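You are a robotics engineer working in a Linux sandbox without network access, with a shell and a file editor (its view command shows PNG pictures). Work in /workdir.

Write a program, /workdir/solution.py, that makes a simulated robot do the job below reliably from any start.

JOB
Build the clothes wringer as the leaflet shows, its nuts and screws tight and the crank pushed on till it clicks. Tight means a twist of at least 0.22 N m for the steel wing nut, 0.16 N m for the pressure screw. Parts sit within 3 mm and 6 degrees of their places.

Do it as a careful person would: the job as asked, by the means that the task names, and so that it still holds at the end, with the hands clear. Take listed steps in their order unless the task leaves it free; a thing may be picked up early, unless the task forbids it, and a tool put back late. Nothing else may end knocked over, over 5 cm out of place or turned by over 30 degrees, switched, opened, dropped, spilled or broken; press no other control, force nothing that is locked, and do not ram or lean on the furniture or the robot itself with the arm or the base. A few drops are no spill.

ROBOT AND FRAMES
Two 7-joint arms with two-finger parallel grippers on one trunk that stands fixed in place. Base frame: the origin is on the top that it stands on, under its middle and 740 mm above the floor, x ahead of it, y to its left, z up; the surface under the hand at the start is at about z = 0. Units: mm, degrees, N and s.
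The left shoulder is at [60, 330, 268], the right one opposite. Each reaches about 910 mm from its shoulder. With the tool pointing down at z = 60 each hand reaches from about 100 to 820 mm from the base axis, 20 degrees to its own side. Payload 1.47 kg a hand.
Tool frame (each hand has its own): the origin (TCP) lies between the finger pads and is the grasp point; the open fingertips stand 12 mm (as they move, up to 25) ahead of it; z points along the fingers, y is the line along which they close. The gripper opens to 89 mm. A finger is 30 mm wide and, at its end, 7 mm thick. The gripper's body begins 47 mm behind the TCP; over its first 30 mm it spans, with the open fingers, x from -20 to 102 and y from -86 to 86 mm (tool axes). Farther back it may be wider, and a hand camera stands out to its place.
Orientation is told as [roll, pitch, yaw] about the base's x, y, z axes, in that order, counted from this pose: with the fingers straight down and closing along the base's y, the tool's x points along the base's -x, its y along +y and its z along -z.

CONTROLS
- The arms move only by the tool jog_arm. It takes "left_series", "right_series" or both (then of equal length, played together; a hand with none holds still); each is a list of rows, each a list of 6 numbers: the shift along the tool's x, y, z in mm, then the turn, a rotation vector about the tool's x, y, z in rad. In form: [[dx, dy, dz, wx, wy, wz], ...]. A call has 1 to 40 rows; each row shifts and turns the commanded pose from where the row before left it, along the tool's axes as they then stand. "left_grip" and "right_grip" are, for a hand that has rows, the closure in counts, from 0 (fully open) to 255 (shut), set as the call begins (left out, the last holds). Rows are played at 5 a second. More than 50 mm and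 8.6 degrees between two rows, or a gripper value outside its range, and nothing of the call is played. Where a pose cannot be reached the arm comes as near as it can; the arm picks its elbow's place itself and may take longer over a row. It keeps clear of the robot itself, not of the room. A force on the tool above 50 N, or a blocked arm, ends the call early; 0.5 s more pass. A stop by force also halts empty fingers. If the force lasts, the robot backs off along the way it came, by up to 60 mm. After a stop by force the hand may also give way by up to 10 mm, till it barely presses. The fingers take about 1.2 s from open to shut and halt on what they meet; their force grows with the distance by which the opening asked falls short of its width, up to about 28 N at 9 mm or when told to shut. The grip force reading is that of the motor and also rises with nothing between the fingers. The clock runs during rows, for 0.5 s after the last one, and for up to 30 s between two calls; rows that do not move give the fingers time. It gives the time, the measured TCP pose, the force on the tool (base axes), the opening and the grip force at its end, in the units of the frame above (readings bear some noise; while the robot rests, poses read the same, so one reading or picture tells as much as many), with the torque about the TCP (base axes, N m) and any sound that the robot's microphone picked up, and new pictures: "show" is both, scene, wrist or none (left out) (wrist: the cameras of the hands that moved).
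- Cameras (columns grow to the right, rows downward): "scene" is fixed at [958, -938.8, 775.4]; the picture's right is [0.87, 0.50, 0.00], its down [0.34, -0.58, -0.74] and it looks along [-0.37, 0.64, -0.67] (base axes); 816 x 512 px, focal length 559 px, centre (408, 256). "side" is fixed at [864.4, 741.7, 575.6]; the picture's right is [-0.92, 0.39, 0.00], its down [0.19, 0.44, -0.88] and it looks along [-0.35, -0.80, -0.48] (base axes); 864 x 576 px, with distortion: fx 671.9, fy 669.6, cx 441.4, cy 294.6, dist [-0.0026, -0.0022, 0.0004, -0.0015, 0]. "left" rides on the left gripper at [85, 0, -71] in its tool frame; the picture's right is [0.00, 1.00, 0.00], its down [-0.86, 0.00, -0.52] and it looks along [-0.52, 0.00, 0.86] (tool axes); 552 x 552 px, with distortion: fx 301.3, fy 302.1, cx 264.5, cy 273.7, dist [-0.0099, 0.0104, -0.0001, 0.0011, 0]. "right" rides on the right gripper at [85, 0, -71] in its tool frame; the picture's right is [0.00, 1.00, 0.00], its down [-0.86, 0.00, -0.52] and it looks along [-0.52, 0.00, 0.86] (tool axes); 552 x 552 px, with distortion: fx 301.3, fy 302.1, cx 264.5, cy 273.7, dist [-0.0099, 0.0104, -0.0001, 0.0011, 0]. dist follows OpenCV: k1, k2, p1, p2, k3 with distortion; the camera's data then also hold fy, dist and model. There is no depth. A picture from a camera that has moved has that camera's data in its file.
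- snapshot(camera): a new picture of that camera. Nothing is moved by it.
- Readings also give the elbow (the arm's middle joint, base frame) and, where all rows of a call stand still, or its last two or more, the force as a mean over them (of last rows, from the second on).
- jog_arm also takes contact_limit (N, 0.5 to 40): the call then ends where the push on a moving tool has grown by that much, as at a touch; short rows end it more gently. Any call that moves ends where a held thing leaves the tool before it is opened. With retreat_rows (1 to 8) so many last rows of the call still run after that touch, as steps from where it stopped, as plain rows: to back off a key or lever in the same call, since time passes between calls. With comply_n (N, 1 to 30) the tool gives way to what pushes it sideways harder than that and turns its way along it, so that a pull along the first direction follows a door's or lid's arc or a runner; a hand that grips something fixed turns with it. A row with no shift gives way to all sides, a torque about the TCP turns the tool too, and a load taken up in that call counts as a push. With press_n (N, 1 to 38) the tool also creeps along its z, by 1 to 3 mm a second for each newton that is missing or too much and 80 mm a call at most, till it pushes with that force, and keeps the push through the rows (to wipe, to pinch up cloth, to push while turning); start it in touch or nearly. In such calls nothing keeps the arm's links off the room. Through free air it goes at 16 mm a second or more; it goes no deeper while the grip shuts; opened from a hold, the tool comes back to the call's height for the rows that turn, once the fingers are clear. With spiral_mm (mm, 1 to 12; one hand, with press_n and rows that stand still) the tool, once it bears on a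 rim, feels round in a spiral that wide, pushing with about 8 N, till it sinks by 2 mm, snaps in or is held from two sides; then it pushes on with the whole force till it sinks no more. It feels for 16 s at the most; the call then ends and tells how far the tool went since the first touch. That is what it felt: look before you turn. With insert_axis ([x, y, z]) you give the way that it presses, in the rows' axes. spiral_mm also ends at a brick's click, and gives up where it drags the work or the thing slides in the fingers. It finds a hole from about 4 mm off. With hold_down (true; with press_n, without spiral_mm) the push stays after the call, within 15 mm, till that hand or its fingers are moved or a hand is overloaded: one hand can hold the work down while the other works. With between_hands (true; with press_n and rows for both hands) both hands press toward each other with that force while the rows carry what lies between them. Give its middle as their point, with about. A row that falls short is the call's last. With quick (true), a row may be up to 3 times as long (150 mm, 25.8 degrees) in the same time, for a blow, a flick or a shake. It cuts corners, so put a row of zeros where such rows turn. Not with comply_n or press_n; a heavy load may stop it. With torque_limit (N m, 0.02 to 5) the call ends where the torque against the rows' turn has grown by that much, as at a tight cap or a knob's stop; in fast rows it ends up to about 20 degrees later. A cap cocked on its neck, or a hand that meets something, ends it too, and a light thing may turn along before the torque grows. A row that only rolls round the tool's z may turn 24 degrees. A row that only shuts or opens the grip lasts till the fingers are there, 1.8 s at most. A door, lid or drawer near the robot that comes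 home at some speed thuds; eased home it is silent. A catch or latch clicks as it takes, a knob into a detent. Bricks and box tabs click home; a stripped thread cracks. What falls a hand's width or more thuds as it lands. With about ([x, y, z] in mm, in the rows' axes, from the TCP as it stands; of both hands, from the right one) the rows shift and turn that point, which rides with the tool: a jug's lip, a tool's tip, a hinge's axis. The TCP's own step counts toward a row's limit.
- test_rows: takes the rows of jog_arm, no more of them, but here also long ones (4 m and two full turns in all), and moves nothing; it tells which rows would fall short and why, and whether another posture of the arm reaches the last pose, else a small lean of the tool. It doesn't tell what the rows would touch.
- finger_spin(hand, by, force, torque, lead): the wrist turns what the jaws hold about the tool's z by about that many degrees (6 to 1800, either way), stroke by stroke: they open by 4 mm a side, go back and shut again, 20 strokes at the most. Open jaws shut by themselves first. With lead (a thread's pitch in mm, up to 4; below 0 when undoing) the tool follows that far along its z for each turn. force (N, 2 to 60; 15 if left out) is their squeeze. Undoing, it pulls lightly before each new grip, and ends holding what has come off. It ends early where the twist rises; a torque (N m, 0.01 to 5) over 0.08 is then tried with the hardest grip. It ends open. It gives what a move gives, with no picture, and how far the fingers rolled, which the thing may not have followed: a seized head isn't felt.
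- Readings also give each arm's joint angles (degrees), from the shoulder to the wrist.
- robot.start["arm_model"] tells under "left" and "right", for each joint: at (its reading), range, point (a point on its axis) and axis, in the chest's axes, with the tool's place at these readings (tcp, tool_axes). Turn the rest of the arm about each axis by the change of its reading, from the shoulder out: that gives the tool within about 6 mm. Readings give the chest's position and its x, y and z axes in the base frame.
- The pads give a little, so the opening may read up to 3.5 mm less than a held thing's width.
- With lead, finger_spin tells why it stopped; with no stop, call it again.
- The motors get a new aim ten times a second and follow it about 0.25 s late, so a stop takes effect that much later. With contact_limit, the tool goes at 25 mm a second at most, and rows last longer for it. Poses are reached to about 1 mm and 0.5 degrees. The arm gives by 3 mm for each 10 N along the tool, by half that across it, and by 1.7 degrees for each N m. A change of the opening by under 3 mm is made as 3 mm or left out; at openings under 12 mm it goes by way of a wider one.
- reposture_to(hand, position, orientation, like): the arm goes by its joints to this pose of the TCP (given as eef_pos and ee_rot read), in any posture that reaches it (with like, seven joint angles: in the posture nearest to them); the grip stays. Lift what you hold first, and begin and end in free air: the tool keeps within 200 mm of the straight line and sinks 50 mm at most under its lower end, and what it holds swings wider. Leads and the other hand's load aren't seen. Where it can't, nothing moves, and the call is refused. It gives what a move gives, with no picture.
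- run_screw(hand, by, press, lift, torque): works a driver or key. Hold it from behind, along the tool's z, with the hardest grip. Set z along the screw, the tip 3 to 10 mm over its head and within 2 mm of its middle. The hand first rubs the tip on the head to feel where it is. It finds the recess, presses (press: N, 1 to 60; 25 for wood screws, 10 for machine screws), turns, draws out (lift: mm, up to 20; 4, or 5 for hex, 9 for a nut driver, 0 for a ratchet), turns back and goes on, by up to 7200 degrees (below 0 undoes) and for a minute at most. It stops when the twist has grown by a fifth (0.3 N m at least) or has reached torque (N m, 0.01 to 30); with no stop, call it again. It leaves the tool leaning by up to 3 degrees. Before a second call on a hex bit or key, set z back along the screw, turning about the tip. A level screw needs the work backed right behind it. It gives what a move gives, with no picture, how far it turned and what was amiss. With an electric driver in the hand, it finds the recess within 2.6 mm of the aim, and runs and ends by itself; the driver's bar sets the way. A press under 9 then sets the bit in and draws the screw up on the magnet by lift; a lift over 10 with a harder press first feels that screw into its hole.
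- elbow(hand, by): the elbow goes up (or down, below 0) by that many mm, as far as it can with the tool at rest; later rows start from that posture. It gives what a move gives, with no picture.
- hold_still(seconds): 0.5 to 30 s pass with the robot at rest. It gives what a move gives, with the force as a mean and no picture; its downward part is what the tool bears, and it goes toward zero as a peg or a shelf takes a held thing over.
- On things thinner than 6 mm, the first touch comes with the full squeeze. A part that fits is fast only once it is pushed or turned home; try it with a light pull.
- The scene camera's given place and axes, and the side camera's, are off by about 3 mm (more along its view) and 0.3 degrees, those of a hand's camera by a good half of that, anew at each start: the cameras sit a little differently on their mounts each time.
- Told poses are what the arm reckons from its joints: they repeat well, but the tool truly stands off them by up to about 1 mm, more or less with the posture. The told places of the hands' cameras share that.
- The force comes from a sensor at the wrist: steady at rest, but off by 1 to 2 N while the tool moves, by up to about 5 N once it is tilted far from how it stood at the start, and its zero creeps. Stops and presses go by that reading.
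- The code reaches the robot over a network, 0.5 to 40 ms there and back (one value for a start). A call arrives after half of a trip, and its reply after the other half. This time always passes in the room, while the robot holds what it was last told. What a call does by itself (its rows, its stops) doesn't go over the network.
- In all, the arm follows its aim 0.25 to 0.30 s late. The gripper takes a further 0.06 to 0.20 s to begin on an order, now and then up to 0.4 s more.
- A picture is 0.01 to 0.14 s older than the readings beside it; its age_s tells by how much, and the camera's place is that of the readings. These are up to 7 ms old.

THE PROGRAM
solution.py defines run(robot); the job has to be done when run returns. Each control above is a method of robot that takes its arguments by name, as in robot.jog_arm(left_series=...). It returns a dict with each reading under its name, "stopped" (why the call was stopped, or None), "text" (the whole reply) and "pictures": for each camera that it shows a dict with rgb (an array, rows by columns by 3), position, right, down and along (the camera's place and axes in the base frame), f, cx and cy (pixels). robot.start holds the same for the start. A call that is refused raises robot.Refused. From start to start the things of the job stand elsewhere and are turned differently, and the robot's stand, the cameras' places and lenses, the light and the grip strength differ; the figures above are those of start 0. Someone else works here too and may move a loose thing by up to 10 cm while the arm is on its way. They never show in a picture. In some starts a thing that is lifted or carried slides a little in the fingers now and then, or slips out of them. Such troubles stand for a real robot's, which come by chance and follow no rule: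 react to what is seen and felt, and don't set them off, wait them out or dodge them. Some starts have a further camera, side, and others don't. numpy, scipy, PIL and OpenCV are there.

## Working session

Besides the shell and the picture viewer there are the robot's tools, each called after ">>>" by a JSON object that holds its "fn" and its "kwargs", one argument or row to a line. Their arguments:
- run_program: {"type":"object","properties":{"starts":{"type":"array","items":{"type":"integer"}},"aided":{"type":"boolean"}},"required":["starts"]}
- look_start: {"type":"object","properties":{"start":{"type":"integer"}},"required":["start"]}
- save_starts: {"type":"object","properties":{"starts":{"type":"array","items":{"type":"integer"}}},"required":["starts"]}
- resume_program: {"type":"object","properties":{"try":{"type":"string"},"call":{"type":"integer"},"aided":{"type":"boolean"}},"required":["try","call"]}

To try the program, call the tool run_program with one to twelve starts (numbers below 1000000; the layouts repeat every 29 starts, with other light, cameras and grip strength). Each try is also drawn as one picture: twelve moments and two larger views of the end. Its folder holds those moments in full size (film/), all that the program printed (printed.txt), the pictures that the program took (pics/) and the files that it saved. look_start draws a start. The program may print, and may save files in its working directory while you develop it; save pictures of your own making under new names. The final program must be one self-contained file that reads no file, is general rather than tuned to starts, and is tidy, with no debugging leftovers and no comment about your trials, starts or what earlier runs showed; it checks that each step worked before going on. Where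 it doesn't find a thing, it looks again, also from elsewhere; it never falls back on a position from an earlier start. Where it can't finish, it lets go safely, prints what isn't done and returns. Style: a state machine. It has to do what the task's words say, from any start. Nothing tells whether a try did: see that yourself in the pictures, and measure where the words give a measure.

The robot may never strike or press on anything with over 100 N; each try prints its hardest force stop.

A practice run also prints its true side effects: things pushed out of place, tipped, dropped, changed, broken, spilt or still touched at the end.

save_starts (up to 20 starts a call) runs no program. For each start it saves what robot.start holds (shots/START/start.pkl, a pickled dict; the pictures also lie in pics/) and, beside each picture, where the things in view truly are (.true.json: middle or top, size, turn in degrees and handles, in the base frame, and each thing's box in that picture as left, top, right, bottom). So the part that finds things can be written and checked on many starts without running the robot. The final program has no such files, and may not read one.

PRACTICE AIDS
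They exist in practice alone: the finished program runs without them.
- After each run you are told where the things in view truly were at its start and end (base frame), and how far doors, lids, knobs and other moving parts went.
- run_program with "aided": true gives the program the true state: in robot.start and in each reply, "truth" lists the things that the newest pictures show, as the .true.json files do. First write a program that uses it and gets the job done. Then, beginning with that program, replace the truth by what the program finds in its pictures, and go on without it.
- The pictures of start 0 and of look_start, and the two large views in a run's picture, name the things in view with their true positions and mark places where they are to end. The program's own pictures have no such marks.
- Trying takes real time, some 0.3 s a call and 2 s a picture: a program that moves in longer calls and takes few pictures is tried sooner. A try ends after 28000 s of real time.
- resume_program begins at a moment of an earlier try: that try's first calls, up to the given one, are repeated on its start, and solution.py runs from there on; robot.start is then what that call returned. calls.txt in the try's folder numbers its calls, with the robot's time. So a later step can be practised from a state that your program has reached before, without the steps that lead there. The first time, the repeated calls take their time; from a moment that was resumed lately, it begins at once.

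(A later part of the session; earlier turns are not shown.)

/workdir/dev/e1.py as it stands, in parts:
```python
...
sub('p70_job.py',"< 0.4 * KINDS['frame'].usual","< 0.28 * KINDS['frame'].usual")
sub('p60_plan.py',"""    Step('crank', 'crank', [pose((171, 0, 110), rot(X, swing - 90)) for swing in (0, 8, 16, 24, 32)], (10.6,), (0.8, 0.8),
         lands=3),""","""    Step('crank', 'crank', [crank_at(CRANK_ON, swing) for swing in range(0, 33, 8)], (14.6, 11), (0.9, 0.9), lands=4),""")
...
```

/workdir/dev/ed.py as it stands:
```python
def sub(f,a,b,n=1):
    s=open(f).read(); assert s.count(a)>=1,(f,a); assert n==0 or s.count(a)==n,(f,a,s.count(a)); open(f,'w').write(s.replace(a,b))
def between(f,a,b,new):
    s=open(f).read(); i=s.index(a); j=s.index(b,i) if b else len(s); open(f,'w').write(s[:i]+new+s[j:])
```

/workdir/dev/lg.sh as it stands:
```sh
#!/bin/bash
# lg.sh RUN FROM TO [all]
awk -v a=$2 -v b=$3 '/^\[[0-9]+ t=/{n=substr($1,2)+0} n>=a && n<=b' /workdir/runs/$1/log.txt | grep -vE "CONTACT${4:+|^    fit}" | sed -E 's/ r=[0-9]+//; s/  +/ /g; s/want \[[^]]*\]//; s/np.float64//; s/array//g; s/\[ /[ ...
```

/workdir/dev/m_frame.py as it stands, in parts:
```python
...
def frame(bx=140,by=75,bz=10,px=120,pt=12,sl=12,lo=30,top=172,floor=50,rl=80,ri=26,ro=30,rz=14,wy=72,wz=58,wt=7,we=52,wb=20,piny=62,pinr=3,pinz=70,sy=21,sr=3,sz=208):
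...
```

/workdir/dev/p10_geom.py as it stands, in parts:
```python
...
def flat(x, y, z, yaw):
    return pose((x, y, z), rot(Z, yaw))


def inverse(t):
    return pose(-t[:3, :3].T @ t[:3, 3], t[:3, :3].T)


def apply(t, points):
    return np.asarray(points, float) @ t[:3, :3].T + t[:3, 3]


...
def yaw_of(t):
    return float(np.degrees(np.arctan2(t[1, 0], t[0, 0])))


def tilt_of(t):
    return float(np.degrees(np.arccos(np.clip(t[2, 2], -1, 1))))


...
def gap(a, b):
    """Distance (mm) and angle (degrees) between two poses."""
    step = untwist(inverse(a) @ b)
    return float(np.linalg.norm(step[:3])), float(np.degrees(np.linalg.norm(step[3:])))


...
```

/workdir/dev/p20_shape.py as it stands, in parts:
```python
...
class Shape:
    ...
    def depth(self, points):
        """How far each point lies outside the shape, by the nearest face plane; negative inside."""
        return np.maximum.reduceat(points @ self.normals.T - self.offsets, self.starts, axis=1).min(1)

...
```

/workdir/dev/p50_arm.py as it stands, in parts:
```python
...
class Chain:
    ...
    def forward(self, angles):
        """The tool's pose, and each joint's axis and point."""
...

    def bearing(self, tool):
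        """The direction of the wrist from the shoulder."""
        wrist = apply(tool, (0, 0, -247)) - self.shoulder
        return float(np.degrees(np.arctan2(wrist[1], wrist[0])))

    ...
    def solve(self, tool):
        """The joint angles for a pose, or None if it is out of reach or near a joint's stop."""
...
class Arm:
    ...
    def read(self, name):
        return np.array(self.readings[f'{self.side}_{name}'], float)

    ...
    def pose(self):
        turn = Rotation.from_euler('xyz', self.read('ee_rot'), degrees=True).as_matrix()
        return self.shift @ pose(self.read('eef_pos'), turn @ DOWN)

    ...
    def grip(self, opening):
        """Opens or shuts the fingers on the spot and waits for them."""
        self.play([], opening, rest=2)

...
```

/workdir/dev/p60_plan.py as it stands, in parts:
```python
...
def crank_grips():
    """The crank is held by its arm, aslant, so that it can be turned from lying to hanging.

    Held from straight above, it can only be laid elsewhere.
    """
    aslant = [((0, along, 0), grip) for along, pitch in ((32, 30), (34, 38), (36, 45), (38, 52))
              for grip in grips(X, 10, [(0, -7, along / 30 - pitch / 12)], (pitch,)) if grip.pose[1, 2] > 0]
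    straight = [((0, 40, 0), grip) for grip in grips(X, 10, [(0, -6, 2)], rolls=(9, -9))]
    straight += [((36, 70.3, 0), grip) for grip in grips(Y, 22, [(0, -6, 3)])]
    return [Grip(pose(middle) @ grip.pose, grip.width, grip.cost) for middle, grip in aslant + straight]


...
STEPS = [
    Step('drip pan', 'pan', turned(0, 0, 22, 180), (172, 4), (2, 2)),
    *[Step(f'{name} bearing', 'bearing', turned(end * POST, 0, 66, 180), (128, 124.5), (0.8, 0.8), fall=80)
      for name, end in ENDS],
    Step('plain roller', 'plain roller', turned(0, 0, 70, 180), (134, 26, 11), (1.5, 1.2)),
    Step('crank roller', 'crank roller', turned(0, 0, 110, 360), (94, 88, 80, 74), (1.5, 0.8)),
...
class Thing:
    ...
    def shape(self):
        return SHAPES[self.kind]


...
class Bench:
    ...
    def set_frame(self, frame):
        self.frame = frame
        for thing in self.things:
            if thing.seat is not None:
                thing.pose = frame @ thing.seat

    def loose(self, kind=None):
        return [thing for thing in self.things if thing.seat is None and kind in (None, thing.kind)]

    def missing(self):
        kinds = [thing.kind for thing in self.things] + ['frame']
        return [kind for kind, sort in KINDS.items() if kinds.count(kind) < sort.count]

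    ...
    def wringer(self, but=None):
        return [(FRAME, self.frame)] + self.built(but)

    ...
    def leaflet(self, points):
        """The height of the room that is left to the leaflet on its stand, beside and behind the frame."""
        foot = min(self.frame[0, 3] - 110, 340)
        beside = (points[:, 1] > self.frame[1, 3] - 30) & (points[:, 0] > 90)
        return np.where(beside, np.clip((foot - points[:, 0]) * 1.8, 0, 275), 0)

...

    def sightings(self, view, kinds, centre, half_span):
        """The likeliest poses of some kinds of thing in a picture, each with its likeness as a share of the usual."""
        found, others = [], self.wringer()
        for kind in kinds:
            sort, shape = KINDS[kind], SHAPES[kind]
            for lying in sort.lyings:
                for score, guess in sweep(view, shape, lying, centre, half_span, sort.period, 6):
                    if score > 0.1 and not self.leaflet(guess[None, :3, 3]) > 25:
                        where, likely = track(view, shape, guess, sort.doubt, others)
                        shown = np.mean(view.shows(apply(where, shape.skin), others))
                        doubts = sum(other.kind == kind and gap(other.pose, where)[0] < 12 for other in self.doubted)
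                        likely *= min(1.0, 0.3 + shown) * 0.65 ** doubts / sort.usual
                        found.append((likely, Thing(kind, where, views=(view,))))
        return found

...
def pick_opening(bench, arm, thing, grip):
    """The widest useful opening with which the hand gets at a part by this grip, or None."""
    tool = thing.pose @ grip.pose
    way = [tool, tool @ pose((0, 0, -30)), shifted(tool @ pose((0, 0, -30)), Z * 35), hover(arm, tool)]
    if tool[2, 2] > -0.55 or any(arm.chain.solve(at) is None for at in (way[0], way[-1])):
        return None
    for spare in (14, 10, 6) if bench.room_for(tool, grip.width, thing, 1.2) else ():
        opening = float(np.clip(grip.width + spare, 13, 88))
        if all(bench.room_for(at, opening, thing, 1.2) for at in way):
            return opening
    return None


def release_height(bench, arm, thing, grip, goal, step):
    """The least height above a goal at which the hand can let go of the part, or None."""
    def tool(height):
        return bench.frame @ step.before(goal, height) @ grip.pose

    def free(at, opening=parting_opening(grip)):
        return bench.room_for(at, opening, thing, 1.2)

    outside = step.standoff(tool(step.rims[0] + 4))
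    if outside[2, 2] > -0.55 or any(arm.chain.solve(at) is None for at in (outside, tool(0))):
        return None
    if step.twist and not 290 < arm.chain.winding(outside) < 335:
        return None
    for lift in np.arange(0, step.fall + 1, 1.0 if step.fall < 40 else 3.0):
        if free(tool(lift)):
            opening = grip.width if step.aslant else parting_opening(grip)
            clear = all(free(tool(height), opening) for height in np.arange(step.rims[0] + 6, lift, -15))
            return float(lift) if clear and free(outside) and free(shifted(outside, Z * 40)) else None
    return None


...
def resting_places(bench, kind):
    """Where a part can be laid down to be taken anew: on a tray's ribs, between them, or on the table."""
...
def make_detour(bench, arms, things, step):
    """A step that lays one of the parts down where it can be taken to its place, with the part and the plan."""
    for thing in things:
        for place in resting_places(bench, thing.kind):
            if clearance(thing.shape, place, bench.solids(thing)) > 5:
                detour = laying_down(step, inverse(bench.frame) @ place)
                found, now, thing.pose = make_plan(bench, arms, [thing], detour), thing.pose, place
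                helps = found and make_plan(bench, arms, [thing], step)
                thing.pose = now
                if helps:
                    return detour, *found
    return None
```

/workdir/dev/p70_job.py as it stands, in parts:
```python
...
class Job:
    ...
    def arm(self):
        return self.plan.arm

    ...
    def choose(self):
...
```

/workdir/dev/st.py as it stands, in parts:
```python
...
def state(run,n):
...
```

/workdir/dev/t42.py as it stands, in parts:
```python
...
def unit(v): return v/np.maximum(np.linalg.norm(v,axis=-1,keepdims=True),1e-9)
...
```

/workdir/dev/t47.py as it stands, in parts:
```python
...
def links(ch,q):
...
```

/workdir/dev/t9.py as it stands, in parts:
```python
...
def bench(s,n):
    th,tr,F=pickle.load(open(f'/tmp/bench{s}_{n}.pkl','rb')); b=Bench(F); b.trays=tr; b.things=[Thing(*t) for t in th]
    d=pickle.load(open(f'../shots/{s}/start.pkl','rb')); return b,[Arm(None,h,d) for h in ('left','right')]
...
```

View /workdir/pics/m.png

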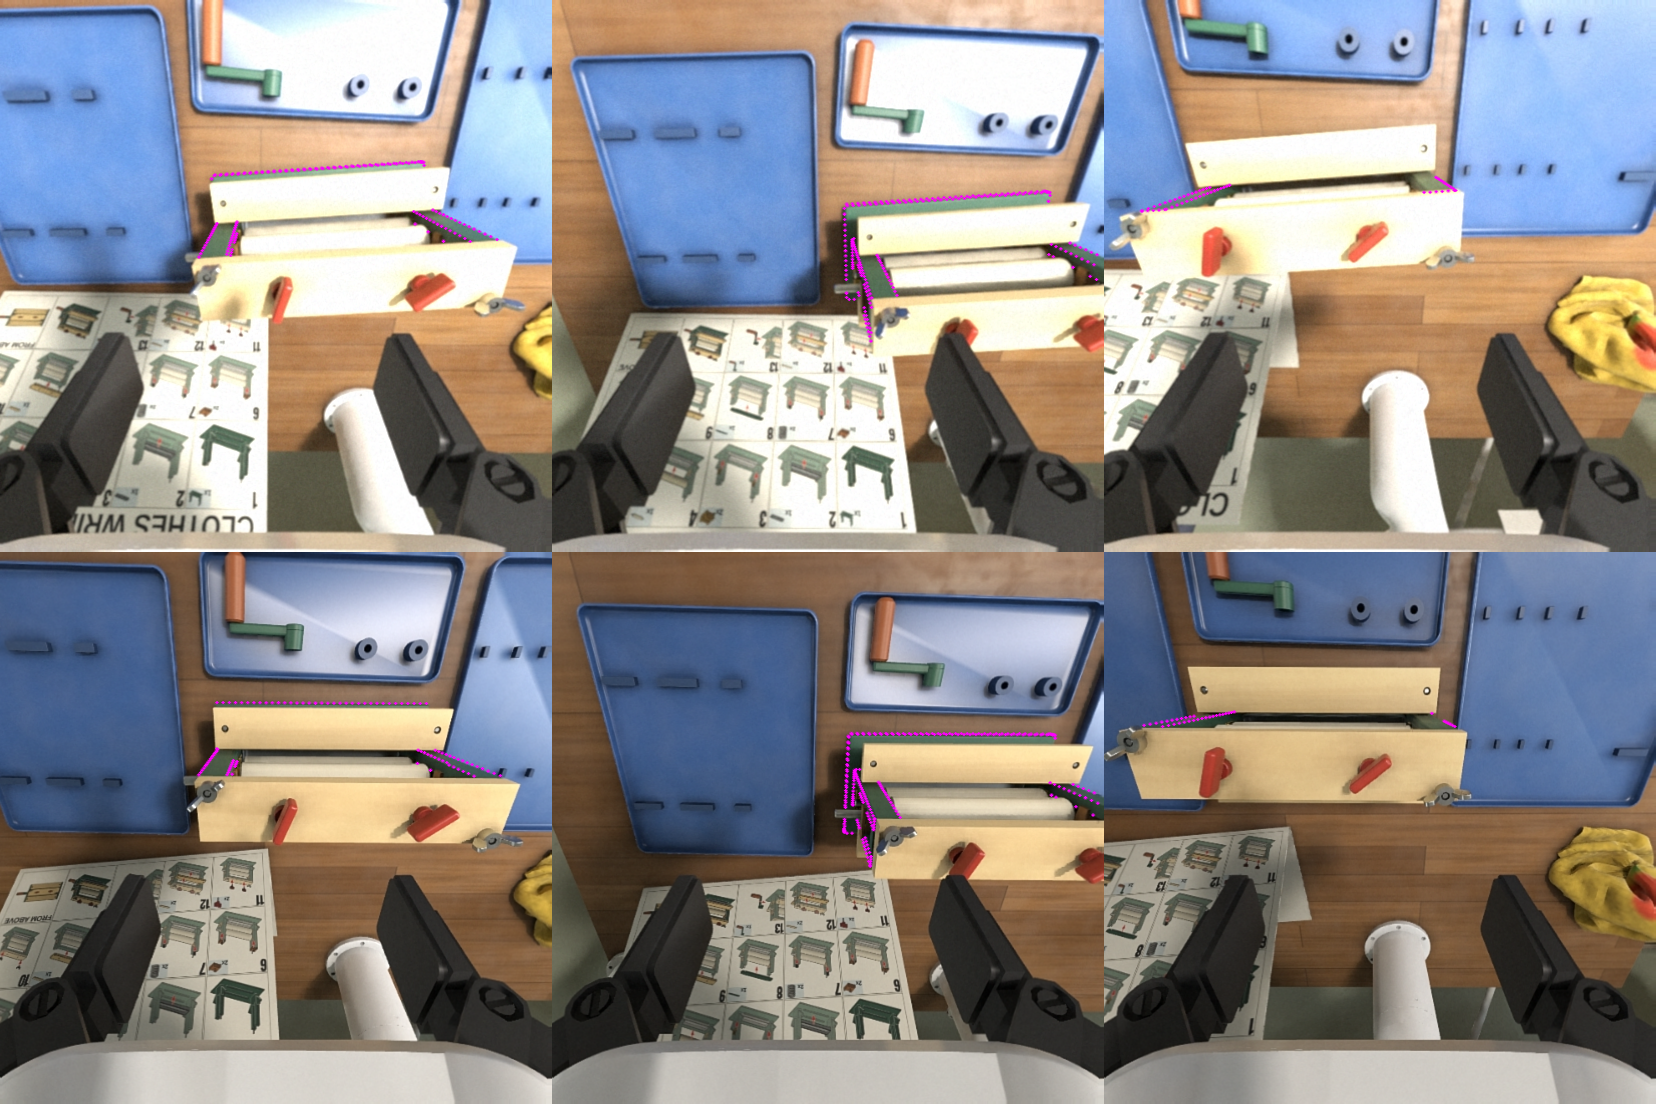

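```bash
cd /workdir/dev; python - <<'E'
from ed import *
sub('p50_arm.py','''    def bearing(self, tool):''','''    def links(self, angles):
        """The centres of balls, 40 mm in radius, that fill the wrist and the forearm."""
        _, axes, points = self.forward(angles)
        return points[5] - np.array([(0, -10), (0, 50), (55, 58), (110, 35), (172, 0)]) @ axes[4:6]

    def bearing(self, tool):''')
sub('p60_plan.py','''    def sightings(self, view, kinds''','''    def reachable(self, arm, tool):
        """Whether the arm reaches a pose with its wrist and forearm clear of the wringer and the leaflet."""
        angles = arm.chain.solve(tool)
        if angles is None:
            return False
        balls = arm.chain.links(angles)
        nearest_to_leaflet = balls - 45 * unit((1.8, 0, 1))
        return (np.all(nearest_to_leaflet[:, 2] > self.leaflet(nearest_to_leaflet))
                and all(shape.depth(apply(inverse(where), balls)).min() > 45 for shape, where in self.wringer()))

    def sightings(self, view, kinds''')
sub('p60_plan.py','''any(arm.chain.solve(at) is None for at in (way[0], way[-1])):''','''not all(bench.reachable(arm, at) for at in (way[0], way[-1])):''')
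sub('p60_plan.py','''any(arm.chain.solve(at) is None for at in (outside, tool(0))):''','''not all(bench.reachable(arm, at) for at in (outside, tool(0))):''')
E
cat > lay.py <<'E'
from st import *
import re
def layouts():
    out={}
    for r in sorted(glob.glob('/workdir/runs/01[6-9]_start*')+glob.glob('/workdir/runs/02[1-9]_start*')):
        r=os.path.basename(r); s=int(r.split('start')[1])%29
        try: L=open(f'/workdir/runs/{r}/log.txt').read()
        except: continue
        m=re.findall(r'\[(\d+) t=\d+ r=\d+\] choose',L)
        if m and L.startswith('[0 '): out[s]=(r,int(m[0]))
    return dict(sorted(out.items()))
def fresh(r,n):
    j=state(r,n); b=j.bench; b.failed=[]; j.todo=list(STEPS); j.setbacks=0; return j
def build_to(j,name):
    b=j.bench
    while j.todo[0].name!=name:
        st=j.todo.pop(0); th=b.loose(st.kind)[0]
        th.seat=flat(0,np.sign(st.goals[0][1,3])*53,78,0) if st.kind=='board' else st.goals[0]
    b.set_frame(b.frame)
def desc(p): return f"{p.arm.side[0]} g{p.grip.pose[:3,3].round()} lean{180-tilt_of(p.grip.pose):.0f} c{p.grip.cost:.1f} op{p.opening:.0f} tip{tilt_of(p.goal):.0f} rel{p.release}"
E
cat > t57.py <<'E'
from lay import *
import sys
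for s,(r,n) in list(layouts().items())[int(sys.argv[1])::2]:
    j=fresh(r,n); b=j.bench
    if b.missing(): print(s,'missing',b.missing()); continue
    build_to(j,'crank'); out=[]; t0=time.time()
    for _ in range(2):
        nx=j.choose()
        if nx!=j.approach: out.append('NO PLAN'); break
        out.append(('' if j.step.lasting else 'DETOUR %s %d '%((b.frame@j.plan.goal)[:2,3].round(),yaw_of(b.frame@j.plan.goal)))+desc(j.plan))
        if j.step.lasting: break
        j.thing.pose=b.frame@j.plan.goal
    print(s,' -> '.join(out),round(time.time()-t0),flush=True)
E
(python t57.py 0 > /tmp/a0 &  python t57.py 1 > /tmp/a1; wait); cat /tmp/a0 /tmp/a1 | sed 's/  */ /g' | sort -n
```

```text
0 DETOUR [ 550. -477.] 180 r g[ 3. 40. 19.] lean9 c2.0 op24 tip0 rel0.0 -> r g[ 0. 19. 22.] lean38 c1.1 op24 tip82 rel0.0 1
1 r g[ 0. 20. 22.] lean30 c1.1 op24 tip74 rel0.0 0
2 DETOUR [ 552. -528.] 176 r g[ 3. 40. 19.] lean9 c2.0 op24 tip0 rel0.0 -> r g[ 0. 19. 22.] lean38 c1.1 op24 tip74 rel0.0 1
3 DETOUR [ 556. -528.] -175 r g[ 3. 40. 19.] lean9 c2.0 op24 tip0 rel0.0 -> r g[ 0. 19. 22.] lean38 c1.1 op24 tip82 rel0.0 1
4 DETOUR [ 548. -536.] -176 r g[ 3. 40. 19.] lean9 c2.0 op24 tip0 rel0.0 -> r g[ 0. 19. 22.] lean38 c1.1 op24 tip82 rel0.0 1
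5 DETOUR [ 554. -528.] 176 r g[ 3. 40. 19.] lean9 c2.0 op24 tip0 rel0.0 -> r g[ 0. 19. 22.] lean38 c1.1 op24 tip82 rel0.0 1
6 r g[ 0. 20. 22.] lean30 c1.1 op24 tip74 rel0.0 0
7 DETOUR [ 574. -432.] 179 r g[ 3. 40. 19.] lean9 c2.0 op24 tip0 rel0.0 -> r g[ 0. 19. 22.] lean38 c1.1 op24 tip74 rel0.0 1
8 r g[ 0. 19. 22.] lean38 c1.1 op24 tip82 rel0.0 0
9 missing ['board']
10 r g[ 0. 19. 22.] lean38 c1.1 op24 tip82 rel0.0 0
11 r g[ 0. 19. 22.] lean38 c1.1 op24 tip82 rel0.0 0
12 r g[ 0. 20. 22.] lean30 c1.1 op24 tip66 rel0.0 0
13 DETOUR [ 562. -531.] 178 r g[ 3. 40. 19.] lean9 c2.0 op24 tip0 rel0.0 -> r g[ 0. 19. 22.] lean38 c1.1 op24 tip74 rel0.0 1
14 DETOUR [ 547. -529.] 180 r g[ 3. 40. 19.] lean9 c2.0 op24 tip0 rel0.0 -> r g[ 0. 19. 22.] lean38 c1.1 op24 tip82 rel0.0 1
15 DETOUR [ 529. -543.] -170 r g[-3. 40. 19.] lean9 c2.0 op24 tip0 rel0.0 -> r g[ 0. 19. 22.] lean38 c1.1 op24 tip74 rel0.0 1
17 DETOUR [ 527. -530.] -175 r g[-3. 40. 19.] lean9 c2.0 op24 tip0 rel0.0 -> r g[ 0. 19. 22.] lean38 c1.1 op24 tip74 rel0.0 1
18 DETOUR [ 553. -544.] 178 r g[ 3. 40. 19.] lean9 c2.0 op24 tip0 rel0.0 -> r g[ 0. 19. 22.] lean38 c1.1 op24 tip82 rel0.0 1
19 missing ['pan']
20 r g[ 0. 20. 22.] lean30 c1.1 op24 tip66 rel0.0 0
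21 DETOUR [ 551. -527.] 176 r g[ 3. 40. 19.] lean9 c2.0 op24 tip0 rel0.0 -> r g[ 0. 19. 22.] lean38 c1.1 op24 tip82 rel0.0 1
22 DETOUR [ 552. -518.] 179 r g[ 3. 40. 19.] lean9 c2.0 op24 tip0 rel0.0 -> r g[ 0. 19. 22.] lean38 c1.1 op24 tip82 rel0.0 1
23 r g[ 0. 20. 22.] lean30 c1.1 op24 tip74 rel0.0 0
24 r g[ 0. 20. 22.] lean30 c1.1 op24 tip66 rel0.0 0
25 DETOUR [ 538. -535.] -179 r g[ 3. 40. 19.] lean9 c2.0 op24 tip0 rel0.0 -> r g[ 0. 19. 22.] lean38 c1.1 op24 tip74 rel0.0 1
26 DETOUR [ 549. -527.] 175 r g[ 3. 40. 19.] lean9 c2.0 op20 tip0 rel0.0 -> r g[ 0. 19. 22.] lean38 c1.1 op24 tip82 rel0.0 1
27 DETOUR [ 541. -539.] 180 r g[ 3. 40. 19.] lean9 c2.0 op24 tip0 rel0.0 -> r g[ 0. 19. 22.] lean38 c1.1 op24 tip82 rel0.0 1
28 r g[ 0. 19. 22.] lean38 c1.1 op24 tip82 rel0.0 0
```

```bash
cd /workdir/dev; python - <<'E'
from ed import *
sub('p60_plan.py','for along, pitch in ((32, 30), (34, 38), (36, 45), (38, 52))','for along, pitch in ((32, 14), (32, 22), (32, 30), (34, 38), (36, 45))')
sub('p60_plan.py','''        for place in resting_places(bench, thing.kind):''','''        for place in sorted(resting_places(bench, thing.kind), key=lambda place: np.hypot(*gap(place, thing.pose))):''')
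E
(python t57.py 0 > /tmp/a0 &  python t57.py 1 > /tmp/a1; wait); cat /tmp/a0 /tmp/a1 | sed 's/  */ /g' | sort -n
```

```text
0 r g[ 0. 23. 22.] lean22 c1.1 op24 tip58 rel0.0 0
1 r g[ 0. 20. 22.] lean30 c1.1 op24 tip74 rel0.0 0
2 r g[ 0. 23. 22.] lean22 c1.1 op24 tip58 rel0.0 0
3 r g[ 0. 23. 22.] lean22 c1.1 op24 tip66 rel0.0 0
4 r g[ 0. 23. 22.] lean22 c1.1 op24 tip66 rel0.0 0
5 r g[ 0. 23. 22.] lean22 c1.1 op24 tip66 rel0.0 0
6 r g[ 0. 20. 22.] lean30 c1.1 op24 tip74 rel0.0 0
7 r g[ 0. 23. 22.] lean22 c1.1 op24 tip58 rel0.0 0
8 r g[ 0. 19. 22.] lean38 c1.1 op24 tip82 rel0.0 0
9 missing ['board']
10 r g[ 0. 19. 22.] lean38 c1.1 op24 tip82 rel0.0 0
11 r g[ 0. 19. 22.] lean38 c1.1 op24 tip82 rel0.0 0
12 r g[ 0. 20. 22.] lean30 c1.1 op24 tip66 rel0.0 0
13 r g[ 0. 23. 22.] lean22 c1.1 op24 tip58 rel0.0 0
14 r g[ 0. 23. 22.] lean22 c1.1 op24 tip66 rel0.0 0
15 r g[ 0. 23. 22.] lean22 c1.1 op24 tip58 rel0.0 0
17 r g[ 0. 23. 22.] lean22 c1.1 op24 tip58 rel0.0 0
18 r g[ 0. 23. 22.] lean22 c1.1 op24 tip66 rel0.0 0
19 missing ['pan']
20 r g[ 0. 20. 22.] lean30 c1.1 op24 tip66 rel0.0 0
21 r g[ 0. 23. 22.] lean22 c1.1 op24 tip66 rel0.0 0
22 r g[ 0. 23. 22.] lean22 c1.1 op24 tip66 rel0.0 0
23 r g[ 0. 20. 22.] lean30 c1.1 op24 tip74 rel0.0 0
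24 r g[ 0. 20. 22.] lean30 c1.1 op24 tip66 rel0.0 0
25 r g[ 0. 23. 22.] lean22 c1.1 op24 tip58 rel0.0 0
26 DETOUR [516. 40.] 3 r g[ 3. 40. 19.] lean9 c2.0 op20 tip0 rel0.0 -> l g[ 0. 26. 21.] lean14 c1.1 op24 tip58 rel0.0 1
27 r g[ 0. 23. 22.] lean22 c1.1 op24 tip66 rel0.0 0
28 r g[ 0. 19. 22.] lean38 c1.1 op24 tip82 rel0.0 0
```

```bash
cd /workdir/dev; python - <<'E'
from ed import *
sub('p60_plan.py','key=lambda place: np.hypot(*gap(place, thing.pose))):','key=lambda place: gap(place, thing.pose)[1] // 45):')
E
cd /workdir/runs; for r in 01[0-9]_start*; do [ -f $r/log.txt ] && awk -v r=$r '/^\[[0-9]+ t=/{st=$0} /^Setback/{split(st,a," "); print r, a[2], a[4], substr($0,10,70)}' $r/log.txt | grep -E "no longer where|left the tool|slid|shut to" | grep -v "frame is" | head -4; done | cut -c1-130
```

```text
012_start14 t=61 approach: the board is no longer where it was
012_start14 t=82 take: the fingers shut to 19.8 mm on the board
012_start15 t=262 try_beside: the right pressure screw has slid in the fingers
012_start15 t=304 try_beside: the right pressure screw has slid in the fingers
012_start7 t=369 approach: the spring is no longer where it was
016_start0 t=370 approach: the pan is no longer where it was
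016_start0 t=1441 try_beside: the right pressure screw has slid in the fingers
016_start0 t=1479 try_beside: the right pressure screw has slid in the fingers
016_start0 t=1810 take: the fingers shut to 4.8 mm on the board
016_start14 t=452 approach: the spring is no longer where it was
016_start14 t=1302 take: the fingers shut to 0.0 mm on the board
016_start2 t=684 try_beside: the right wing nut has slid in the fingers
016_start2 t=732 try_beside: the right wing nut has slid in the fingers
016_start23 t=956 try_beside: the right pressure screw has slid in the fingers
016_start23 t=1645 take: the fingers shut to 3.2 mm on the board
016_start23 t=1672 take: the fingers shut to 0.0 mm on the board
016_start23 t=1700 take: the fingers shut to 0.0 mm on the board
016_start26 t=126 try_beside: the drip pan has slid in the fingers
016_start26 t=1254 take: the fingers shut to 0.0 mm on the board
016_start26 t=1352 take: the fingers shut to 0.0 mm on the board
016_start3 t=373 approach: the saddle is no longer where it was
016_start3 t=1256 take: the fingers shut to 29.3 mm on the board
016_start4 t=1064 try_beside: the left pressure screw has slid in the fingers
016_start4 t=1312 take: the fingers shut to 2.0 mm on the board
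016_start5 t=1241 take: the fingers shut to 27.9 mm on the board
016_start5 t=1310 take: the fingers shut to 26.9 mm on the board
016_start5 t=1361 take: the fingers shut to 24.8 mm on the board
016_start5 t=1385 take: the fingers shut to 0.0 mm on the board
016_start9 t=1027 try_beside: the left pressure screw has slid in the fingers
016_start9 t=1087 try_beside: the left pressure screw has slid in the fingers
016_start9 t=1382 take: the fingers shut to 26.4 mm on the board
016_start9 t=1434 take: the fingers shut to 0.0 mm on the board
019_start12 t=145 approach: the bearing is no longer where it was
019_start18 t=187 approach: the bearing is no longer where it was
019_start19 t=197 approach: the bearing is no longer where it was
019_start20 t=394 try_beside: the crank roller has slid in the fingers
019_start21 t=147 try_beside: the drip pan has slid in the fingers
019_start24 t=351 approach: the saddle is no longer where it was
019_start25 t=1334 take: the fingers shut to 0.0 mm on the crank
```

```bash
cd /workdir/runs; python3 - <<'E'
import os
print(sorted(f for f in os.listdir('019_start19') if not f.endswith('.pkl')))
E
head -c 1500 019_start19/printed.txt; cd ../dev; ./lg.sh 019_start19 0 200 x | grep -v "^ t[0-9]\|STOP" | head -60
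```

```text
['calls.txt', 'film', 'film.png', 'log.txt', 'pics', 'printed.txt', 'solution.py']
END ('finish', 'left bearing') calls 116 t 299.3 real 895
[0 t=0] wake: drip pan 
[4 t=9] find_frame: drip pan 
[6 t=10] survey: drip pan 
 elbow {'hand': 'left', 'by': 15.433246559804218} -> [229.0, 215.0, 485.0]
 took in [('beam', 1.05, [525.0, 142.0, 22.0]), ('board', 1.03, [505.0, 235.0, 22.0]), ('bar', 0.82, [527.0, 72.0, 10.0]), ('pan', (0.96), [524.0, 2.0, 14.0]), ('crank', 
[27 t=83] choose: drip pan 
[27 t=83] search: drip pan 
 took in [('pan', 0.68, [524.0, 6.0, 14.0])] missing []
[30 t=100] choose: drip pan 
[30 t=100] approach: drip pan ('right', ([-22. , 0. , 25.58]), (1.0), 64.0, 0.0, True, 0)
 TRUTH pan in frame [227.8 -73.1 14.] yaw 180.0 tilt 0 minus mine [1.2 -1.3 0.] frame err [-0.7 -0.3] 89.9
[35 t=112] take: drip pan 
[38 t=118] carry: drip pan (49.9, ([0.1 , 0.2 , -1.1 , -0.02, 0.06, 0.01]))
[46 t=131] insert: drip pan 
[52 t=148] let_go: drip pan 
[54 t=150] check: drip pan 
 INSPECT drip pan like 1.10 [0.05 1.61 -0.79 -0.27 0.2 -0.34]
 TRUTH pan in frame [-0.3 0.6 22.] yaw -91.0 tilt 0 minus mine [-0.6 -0.3 -0.] frame err [-0.7 -0.3] 89.9
[56 t=155] choose: right bearing 
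[56 t=155] approach: right bearing ('right', ([0. , -15. , 25.45]), (0.6), 47.0, 51.0, True, 0)
 TRUTH bearing in frame [-359.2 -105.8 13.8] yaw 88.0 tilt 0 minus mine [-2.4 -0.9 -0.1] frame err [-0.7 -0.3] 89.9
[60 t=165] take: right bearing 
[63 t=171] carry: right bearing (32.9, ([0. , -0.2 , -0.9 , 0.02, 0.01, 0.]))
[70 t=180] insert: right bearing 
[75 t=190] let_go: right bearing 
[77 t=193] check: right bearing 
 INSPECT right bearing like 1.41 [-0.44 0.17 0.05 0.13 -0.44 -0.07]
 TRUTH bearing in frame [-117.3 0.5 66.] yaw 90.0 tilt 0 minus mine [-0.5 0.7 -0.] frame err [-0.7 -0.3] 89.9
[79 t=197] choose: left bearing 
[79 t=197] approach: left bearing ('right', ([0. , 15. , 25.45]), (0.0), 47.0, 51.0, True, 0)
Setback: the bearing is no longer where it was
[83 t=205] recover: left bearing 
[86 t=210] search: left bearing 
 took in [('bearing', 1.06, [590.0, -561.0, 14.0])] missing []
[88 t=212] choose: left bearing 
[88 t=212] search: left bearing 
 took in [('bearing', 0.72, [590.0, -561.0, 14.0])] missing []
[90 t=215] choose: left bearing 
[90 t=215] search: left bearing 
 took in [] missing ['bearing']
[92 t=219] choose: left bearing 
[92 t=219] search: left bearing 
 took in [] missing ['bearing']
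[94 t=225] choose: left bearing 
[94 t=225] search: left bearing 
 took in [] missing ['bearing']
[96 t=231] choose: left bearing 
[96 t=231] search: left bearing 
 took in [] missing ['bearing']
[99 t=241] choose: left bearing 
[99 t=241] search: left bearing 
 took in [] missing ['bearing']
[102 t=251] choose: left bearing 
[102 t=251] search: left bearing 
 took in [] missing ['bearing']
[104 t=259] choose: left bearing 
[104 t=259] search: left bearing 
 took in [] missing ['bearing', 'nut']
[106 t=267] choose: left bearing 
[106 t=267] search: left bearing 
```

```bash
cd /workdir/runs; for r in 0*_start*; do [ -f $r/log.txt ] && awk -v r=$r '/^\[[0-9]+ t=/{st=$0} /left the tool|thud|slip/{split(st,a," "); print r, a[1], a[2], a[4], a[5], a[6], substr($0,1,140)}' $r/log.txt | head -4; done | cut -c1-200 | head -50
```

```text
011_start8 [136 t=208 carry: top beam    #137 jog_arm stopped in row 1 (left hand): the held thing left the tool; the commanded pose is now the measured one []
011_start8 [136 t=208 carry: top beam top beam: the left arm did not arrive: stopped in row 1 (left hand): the held thing left the tool; the commanded pose is now the measured on
012_start0 [56 t=124 carry: right bearing    #57 jog_arm stopped in row 4 (right hand): the held thing left the tool; the commanded pose is now the measured one []
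012_start0 [56 t=124 carry: right bearing Setback: the right arm did not arrive: stopped in row 4 (right hand): the held thing left the tool; the commanded pose is now the measured o
016_start0 [982 t=1810 take: near feed    #984 jog_arm stopped in row 1 (left hand): the held thing left the tool; the commanded pose is now the measured one []
016_start14 [638 t=1302 take: far feed    #640 jog_arm stopped in row 2 (right hand): the held thing left the tool; the commanded pose is now the measured one []
016_start2 [429 t=733 recover: right wing    #431 jog_arm stopped in row 3 (right hand): the held thing left the tool; the commanded pose is now the measured one []
016_start2 [429 t=733 recover: right wing Setback: the right arm was stopped: stopped in row 3 (right hand): the held thing left the tool; the commanded pose is now the measured one
016_start23 [59 t=139 carry: right bearing    #60 jog_arm stopped in row 5 (right hand): the held thing left the tool; the commanded pose is now the measured one []
016_start23 [59 t=139 carry: right bearing Setback: the right arm did not arrive: stopped in row 5 (right hand): the held thing left the tool; the commanded pose is now the measured o
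016_start23 [905 t=1672 take: near feed    #907 jog_arm stopped in row 1 (left hand): the held thing left the tool; the commanded pose is now the measured one []
016_start23 [930 t=1723 take: near feed    #932 jog_arm stopped in row 1 (right hand): the held thing left the tool; the commanded pose is now the measured one []
016_start26 [606 t=1254 take: near feed    #608 jog_arm stopped in row 1 (right hand): the held thing left the tool; the commanded pose is now the measured one []
016_start26 [666 t=1352 take: far feed    #668 jog_arm stopped in row 1 (right hand): the held thing left the tool; the commanded pose is now the measured one []
016_start3 [691 t=1415 carry: far feed    #692 jog_arm stopped in row 4 (right hand): the held thing left the tool; the commanded pose is now the measured one []
016_start3 [691 t=1415 carry: far feed Setback: the right arm did not arrive: stopped in row 4 (right hand): the held thing left the tool; the commanded pose is now the measured o
016_start3 [714 t=1446 take: far feed    #717 jog_arm stopped in row 4 (right hand): the held thing left the tool; the commanded pose is now the measured one []
016_start3 [714 t=1446 take: far feed Setback: the right arm was stopped: stopped in row 4 (right hand): the held thing left the tool; the commanded pose is now the measured one
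016_start4 [622 t=1284 carry: far feed    #623 jog_arm stopped in row 17 (right hand): the held thing left the tool; the commanded pose is now the measured one []
016_start4 [622 t=1284 carry: far feed Setback: the right arm did not arrive: stopped in row 17 (right hand): the held thing left the tool; the commanded pose is now the measured 
016_start4 [639 t=1316 recover: far feed    #640 jog_arm stopped in row 1 (right hand): the held thing left the tool; the commanded pose is now the measured one []
016_start5 [686 t=1385 take: near feed    #688 jog_arm stopped in row 2 (left hand): the held thing left the tool; the commanded pose is now the measured one []
016_start7 [59 t=144 carry: right bearing    #60 jog_arm stopped in row 7 (right hand): the held thing left the tool; the commanded pose is now the measured one []
016_start7 [59 t=144 carry: right bearing Setback: the right arm did not arrive: stopped in row 7 (right hand): the held thing left the tool; the commanded pose is now the measured o
016_start7 [320 t=608 take: right wing    #323 jog_arm stopped in row 4 (right hand): the held thing left the tool; the commanded pose is now the measured one []
016_start7 [320 t=608 take: right wing Setback: the right arm was stopped: stopped in row 4 (right hand): the held thing left the tool; the commanded pose is now the measured one
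016_start9 [760 t=1434 take: near feed    #762 jog_arm stopped in row 1 (left hand): the held thing left the tool; the commanded pose is now the measured one []
019_start12 [651 t=1359 take: near feed    #654 jog_arm stopped in row 4 (left hand): the held thing left the tool; the commanded pose is now the measured one []
019_start12 [651 t=1359 take: near feed Setback: the left arm was stopped: stopped in row 4 (left hand): the held thing left the tool; the commanded pose is now the measured one
019_start12 [686 t=1423 take: far feed    #689 jog_arm stopped in row 4 (right hand): the held thing left the tool; the commanded pose is now the measured one []
019_start12 [686 t=1423 take: far feed Setback: the right arm was stopped: stopped in row 4 (right hand): the held thing left the tool; the commanded pose is now the measured one
019_start20 [745 t=1448 take: far feed    #748 jog_arm stopped in row 4 (right hand): the held thing left the tool; the commanded pose is now the measured one []
019_start20 [745 t=1448 take: far feed Setback: the right arm was stopped: stopped in row 4 (right hand): the held thing left the tool; the commanded pose is now the measured one
019_start20 [748 t=1454 recover: far feed    #749 jog_arm stopped in row 1 (right hand): the held thing left the tool; the commanded pose is now the measured one []
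```

```bash
cd /workdir/runs; grep -h -A1 "INSPECT.*feed board" 019_start*/log.txt | grep -v "^--" | sed -E 's/ +/ /g; s/frame err.*//' | paste - - | cut -c1-190; cd ../dev; n=$(grep -m1 "insert: near feed" ../runs/019_start18/log.txt | sed -E 's/\[([0-9]+) .*/\1/'); ./lg.sh 019_start18 $n 99999 x | grep -B40 -m2 "INSPECT" | grep -v "^ elbow" | cut -c1-130 | tail -75
```

```text
 INSPECT near feed board like 0.74 [ 0.41 -0.19 0.32 0.22 0.26 -0.12]	 TRUTH board in frame [-0.2 53.2 78.1] yaw 82.0 tilt 0 minus mine [-0.2 -0.1 0.1] 
 INSPECT far feed board like 1.14 [-0.67 -0.43 0.32 0.73 0.29 0.2 ]	 TRUTH board in frame [ 1. -52.7 78. ] yaw 82.0 tilt 0 minus mine [-0.2 1. 0. ] 
 INSPECT near feed board like 0.95 [-1.05 -0.01 0.92 0.2 0.08 -0.12]	 TRUTH board in frame [-0.4 52.9 78.1] yaw 93.0 tilt 0 minus mine [ 0.1 -0.4 0.1] 
 INSPECT far feed board like 1.05 [ 0.52 -0.44 1.44 0.05 -0.08 -0.01]	 TRUTH board in frame [ 0.3 -52.3 78. ] yaw 93.0 tilt 0 minus mine [-0.7 0.2 -0. ] 
 INSPECT near feed board like 0.89 [ 0.16 -0.34 1.1 0.18 -0.1 0.08]	 TRUTH board in frame [-0.3 51.9 78.1] yaw 92.0 tilt 0 minus mine [ 1.1 -0.3 0.1] 
 INSPECT far feed board like 1.07 [ 0.35 0.03 0.5 0.31 -0.23 0.41]	 TRUTH board in frame [ 0.1 -52.2 78. ] yaw 92.0 tilt 0 minus mine [-0.8 0. -0. ] 
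 INSPECT near feed board like 0.95 [-0.95 -0.22 0.85 0.39 -0.19 -0. ]	 TRUTH board in frame [ 0.2 53.1 78.1] yaw 93.0 tilt 0 minus mine [-0.1 0.2 0.1] 
 INSPECT far feed board like 1.10 [-0.12 0.35 0.39 0.11 0.06 -0.12]	 TRUTH board in frame [ -1.4 -51. 78. ] yaw 93.0 tilt 0 minus mine [-1.9 -1.5 -0. ] 
 INSPECT near feed board like 0.98 [-0.14 0.49 6.17 -0.01 3.03 -0.32]	 TRUTH board in frame [ 2. 53.3 84. ] yaw 92.0 tilt 3 minus mine [-0.4 2. 6. ] 
 INSPECT far feed board like 1.06 [-1.07 0.3 1.85 0.48 0.37 0.5 ]	 TRUTH board in frame [ 1.2 -53.8 78. ] yaw 92.0 tilt 0 minus mine [ 0.7 1.2 -0. ] 
 INSPECT near feed board like 0.86 [-2.26 -0.29 2.92 0.67 0.03 0.43]	 TRUTH board in frame [ 0.2 52.1 78.2] yaw 94.0 tilt 0 minus mine [0.9 0.3 0.2] 
 INSPECT far feed board like 0.88 [ 0.03 -1.75 1.71 1.3 0.16 0.17]	 TRUTH board in frame [ -0.7 -53.1 78. ] yaw 94.0 tilt 0 minus mine [ 0.1 -0.7 0. ] 
 INSPECT near feed board like 0.81 [-1.3 -0.03 1.25 0.62 -0.2 -0.13]	 TRUTH board in frame [-0.3 53.2 78. ] yaw 86.0 tilt 0 minus mine [-0.2 -0.3 0. ] 
 INSPECT far feed board like 1.05 [ 0.48 0.1 1.09 0.13 -0.36 -0.28]	 TRUTH board in frame [ 1.5 -52.9 78.1] yaw 86.0 tilt 0 minus mine [0. 1.5 0.1] 
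 INSPECT near feed board like 0.90 [-0.16 -0.03 0.2 -0.21 -0.01 0.11]	 TRUTH board in frame [-0.3 53.3 78.1] yaw 96.0 tilt 0 minus mine [-0.2 -0.3 0.1] 
 INSPECT far feed board like 1.11 [-0.09 0.24 0.24 -0.18 -0.22 -0.24]	 TRUTH board in frame [ -0.6 -52.2 78. ] yaw 95.0 tilt 0 minus mine [-0.7 -0.7 -0. ] 
 INSPECT near feed board like 0.90 [-1.41 0.71 0.08 0.28 0.33 -0.17]	 TRUTH board in frame [-1.2 53.9 78. ] yaw 93.0 tilt 0 minus mine [-0.8 -1.3 0. ] 
 INSPECT far feed board like 1.08 [ 0.1 0.46 0.11 0.16 0. -0.08]	 TRUTH board in frame [ -0.7 -52.3 78. ] yaw 93.0 tilt 0 minus mine [-0.7 -0.7 -0. ] 
 INSPECT near feed board like 0.86 [-1.84 -0.78 -0.36 0.09 0.2 0.18]	 TRUTH board in frame [ 0.8 51.6 77.9] yaw 90.0 tilt 0 minus mine [ 1.4 0.7 -0.1] 
 INSPECT far feed board like 1.12 [ 0.15 0.02 -0.13 -0.03 -0.03 -0.05]	 TRUTH board in frame [ 1.5 -54.4 78.1] yaw 90.0 tilt 0 minus mine [1.4 1.5 0.1] 
 INSPECT near feed board like 0.84 [ 0.72 0.99 0.05 -0.06 -0.15 0.16]	 TRUTH board in frame [ 0.7 53.4 78.1] yaw 89.0 tilt 0 minus mine [-0.4 0.7 0.1] 
 INSPECT far feed board like 1.09 [ 0.29 -0.29 -0.06 0.33 -0.14 0.22]	 TRUTH board in frame [ -0.3 -52.6 77.9] yaw 89.0 tilt 0 minus mine [-0.4 -0.3 -0.1] 
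[800 t=1536] insert: near feed board 
 STOP t1538 h 3.3/3.4 off [0.5 -0.2 0.3]  F [0.5 -0.7 0.7] T [0.07 0.13 0.01] 
 t1539 h 3.3/2.2 off [0.5 -0.1 0.1]  F [1.9 -0.2 2.6] T [-0. 0.16 -0.03] 
 t1540 h 3.2/1.1 off [0.5 -0.1 0.1]  F [2.7 -0.5 5.1] T [0. 0.12 -0.02] 
 t1542 h 3.2/-0.0 off [0.5 -0.1 0.1]  F [2.4 0.1 6.6] T [0. 0.06 0.] 
 t1543 h 3.2/-1.1 off [0.5 -0. 0.3]  F [3.3 0.3 8.3] T [-0.03 0.04 -0.] 
[805 t=1543] try_beside: near feed board 
 t1544 h 8.0/7.7 off [1.6 0.1 0.2]  F [0.5 -0.2 0.6] T [0.07 0.1 -0.04] 
 t1545 h 7.8/7.6 off [0.1 0. -0.8]  F [0.3 -0. 0.5] T [0.05 0.05 -0.02] 
 t1546 h 6.1/6.4 off [-0.4 -0.5 -0.8]  F [0.8 -0.5 0.5] T [0.1 0.08 -0.04] 
 t1547 h 5.0/5.2 off [-0.4 -0.3 -0.8]  F [0.6 -0.3 0.4] T [0.07 0.06 -0.03] 
[809 t=1547] insert: near feed board 
 STOP t1549 h 4.3/4.4 off [-1.5 -0.5 0.]  F [1.1 0. 1.1] T [0.03 0.22 -0.07] 
 t1550 h 4.3/3.2 off [-1.5 -0.4 0.1]  F [1.6 -0.1 3.2] T [0.01 0.18 -0.06] 
 t1551 h 4.3/2.1 off [-1.5 -0.4 0.1]  F [1.3 0.1 5.2] T [-0.01 0.12 -0.05] 
 t1552 h 4.2/1.0 off [-1.5 0.3 -0.6]  F [2. 0.4 7.] T [0.06 0.01 0.05] 
 t1554 h 4.2/-0.1 off [-1.5 0.3 -0.6]  F [1.4 0.5 8.2] T [0.05 -0.06 0.07] 
[814 t=1554] try_beside: near feed board 
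 t1555 h 8.7/8.7 off [-0.5 -0.5 -1.]  F [0.3 -0.2 0.] T [0.03 0.04 -0.02] 
 t1556 h 8.3/8.6 off [2.4 -0.3 -1.]  F [0.2 -0.3 0.3] T [0.06 -0.01 -0.] 
 t1558 h 7.1/7.4 off [1.8 0.5 -1.]  F [0.4 -0.3 -0.4] T [0.04 0.05 -0.02] 
 t1559 h 5.7/6.2 off [1.1 -0.4 0.]  F [0.3 -0.7 -0.] T [0.09 0.04 -0.01] 
[819 t=1559] insert: near feed board 
 STOP t1560 h 3.1/3.1 off [0.7 0. -0.7]  F [0.1 -0.7 1.] T [0.06 0.16 0.03] 
 t1562 h 2.6/2.0 off [1.2 -0.3 -1.1]  F [0.1 -0.3 2.1] T [0.02 0.26 -0.09] 
 t1563 h 2.3/0.9 off [1.2 -0.4 -1.]  F [0.1 -1.3 2.7] T [-0.06 0.29 -0.06] 
 t1564 h 1.4/-0.2 off [1.1 -0.5 -1.]  F [0.7 -1.9 3.7] T [-0.06 0.38 -0.07] 
[823 t=1564] let_go: near feed board 
[825 t=1567] check: near feed board 
 INSPECT near feed board like 0.98 [-0.14 0.49 6.17 -0.01 3.03 -0.32]
 TRUTH board in frame [2. 53.3 84.] yaw 92.0 tilt 3 minus mine [-0.4 2. 6.] frame err [1.7 2.5] 92.6
[828 t=1577] choose: far feed board 
[828 t=1577] approach: far feed board ('right', ([-20. , 3.67, 15.27]), (0.0), 59.6, 0.0, True, 20)
 TRUTH board in frame [-445. -47.7 20.2] yaw 179.0 tilt 0 minus mine [0.3 1.5 -3.1] frame err [1.7 2.5] 92.6
[832 t=1584] take: far feed board 
[835 t=1590] carry: far feed board (45.4, ([-0.7 , -1.2 , -1.2 , 0.18, -0.11, 0.01]))
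 t1603 h 12.9/12.4 off [0.6 0.3 0.5]  F [0.1 -0. -0.] T [0. 0.01 -0.01] 
 t1604 h 11.0/11.2 off [-0. -0.7 -0.5]  F [0.1 -0. -0.2] T [0.01 0.03 -0.01] 
 t1605 h 9.7/10.0 off [-0.2 0.2 -0.5]  F [0.1 0.3 -0.1] T [-0.03 0.01 -0.01] 
[844 t=1605] insert: far feed board 
 STOP t1607 h 5.8/5.6 off [-0.3 0.6 0.9]  F [-1.1 1. -0.5] T [0.01 -0.02 0.09] 
 t1608 h 6.0/4.7 off [-0.3 0.5 0.9]  F [-2.2 2.1 0.2] T [0.02 -0.07 0.08] 
 t1609 h 4.8/3.6 off [-0.1 1. 0.7]  F [-0.6 0.6 0.5] T [0.02 0.03 0.07] 
 t1610 h 4.0/2.5 off [-0.6 0.7 0.7]  F [0.1 3.1 0.6] T [0.1 -0.05 0.09] 
 STOP t1612 h 1.6/1.5 off [-0.2 1.3 0.7]  F [-0.3 3.3 1.9] T [0.02 0.05 0.06] 
 t1613 h 1.6/0.5 off [-0.2 1.3 0.7]  F [0.3 0.5 0.9] T [0. 0.05 0.06] 
 t1614 h 1.4/-0.6 off [-0.3 1.4 0.8]  F [0.1 2.1 2.9] T [0.08 0.13 0.05] 
[851 t=1614] let_go: far feed board 
[853 t=1618] check: far feed board 
 INSPECT far feed board like 1.06 [-1.07 0.3 1.85 0.48 0.37 0.5]
```

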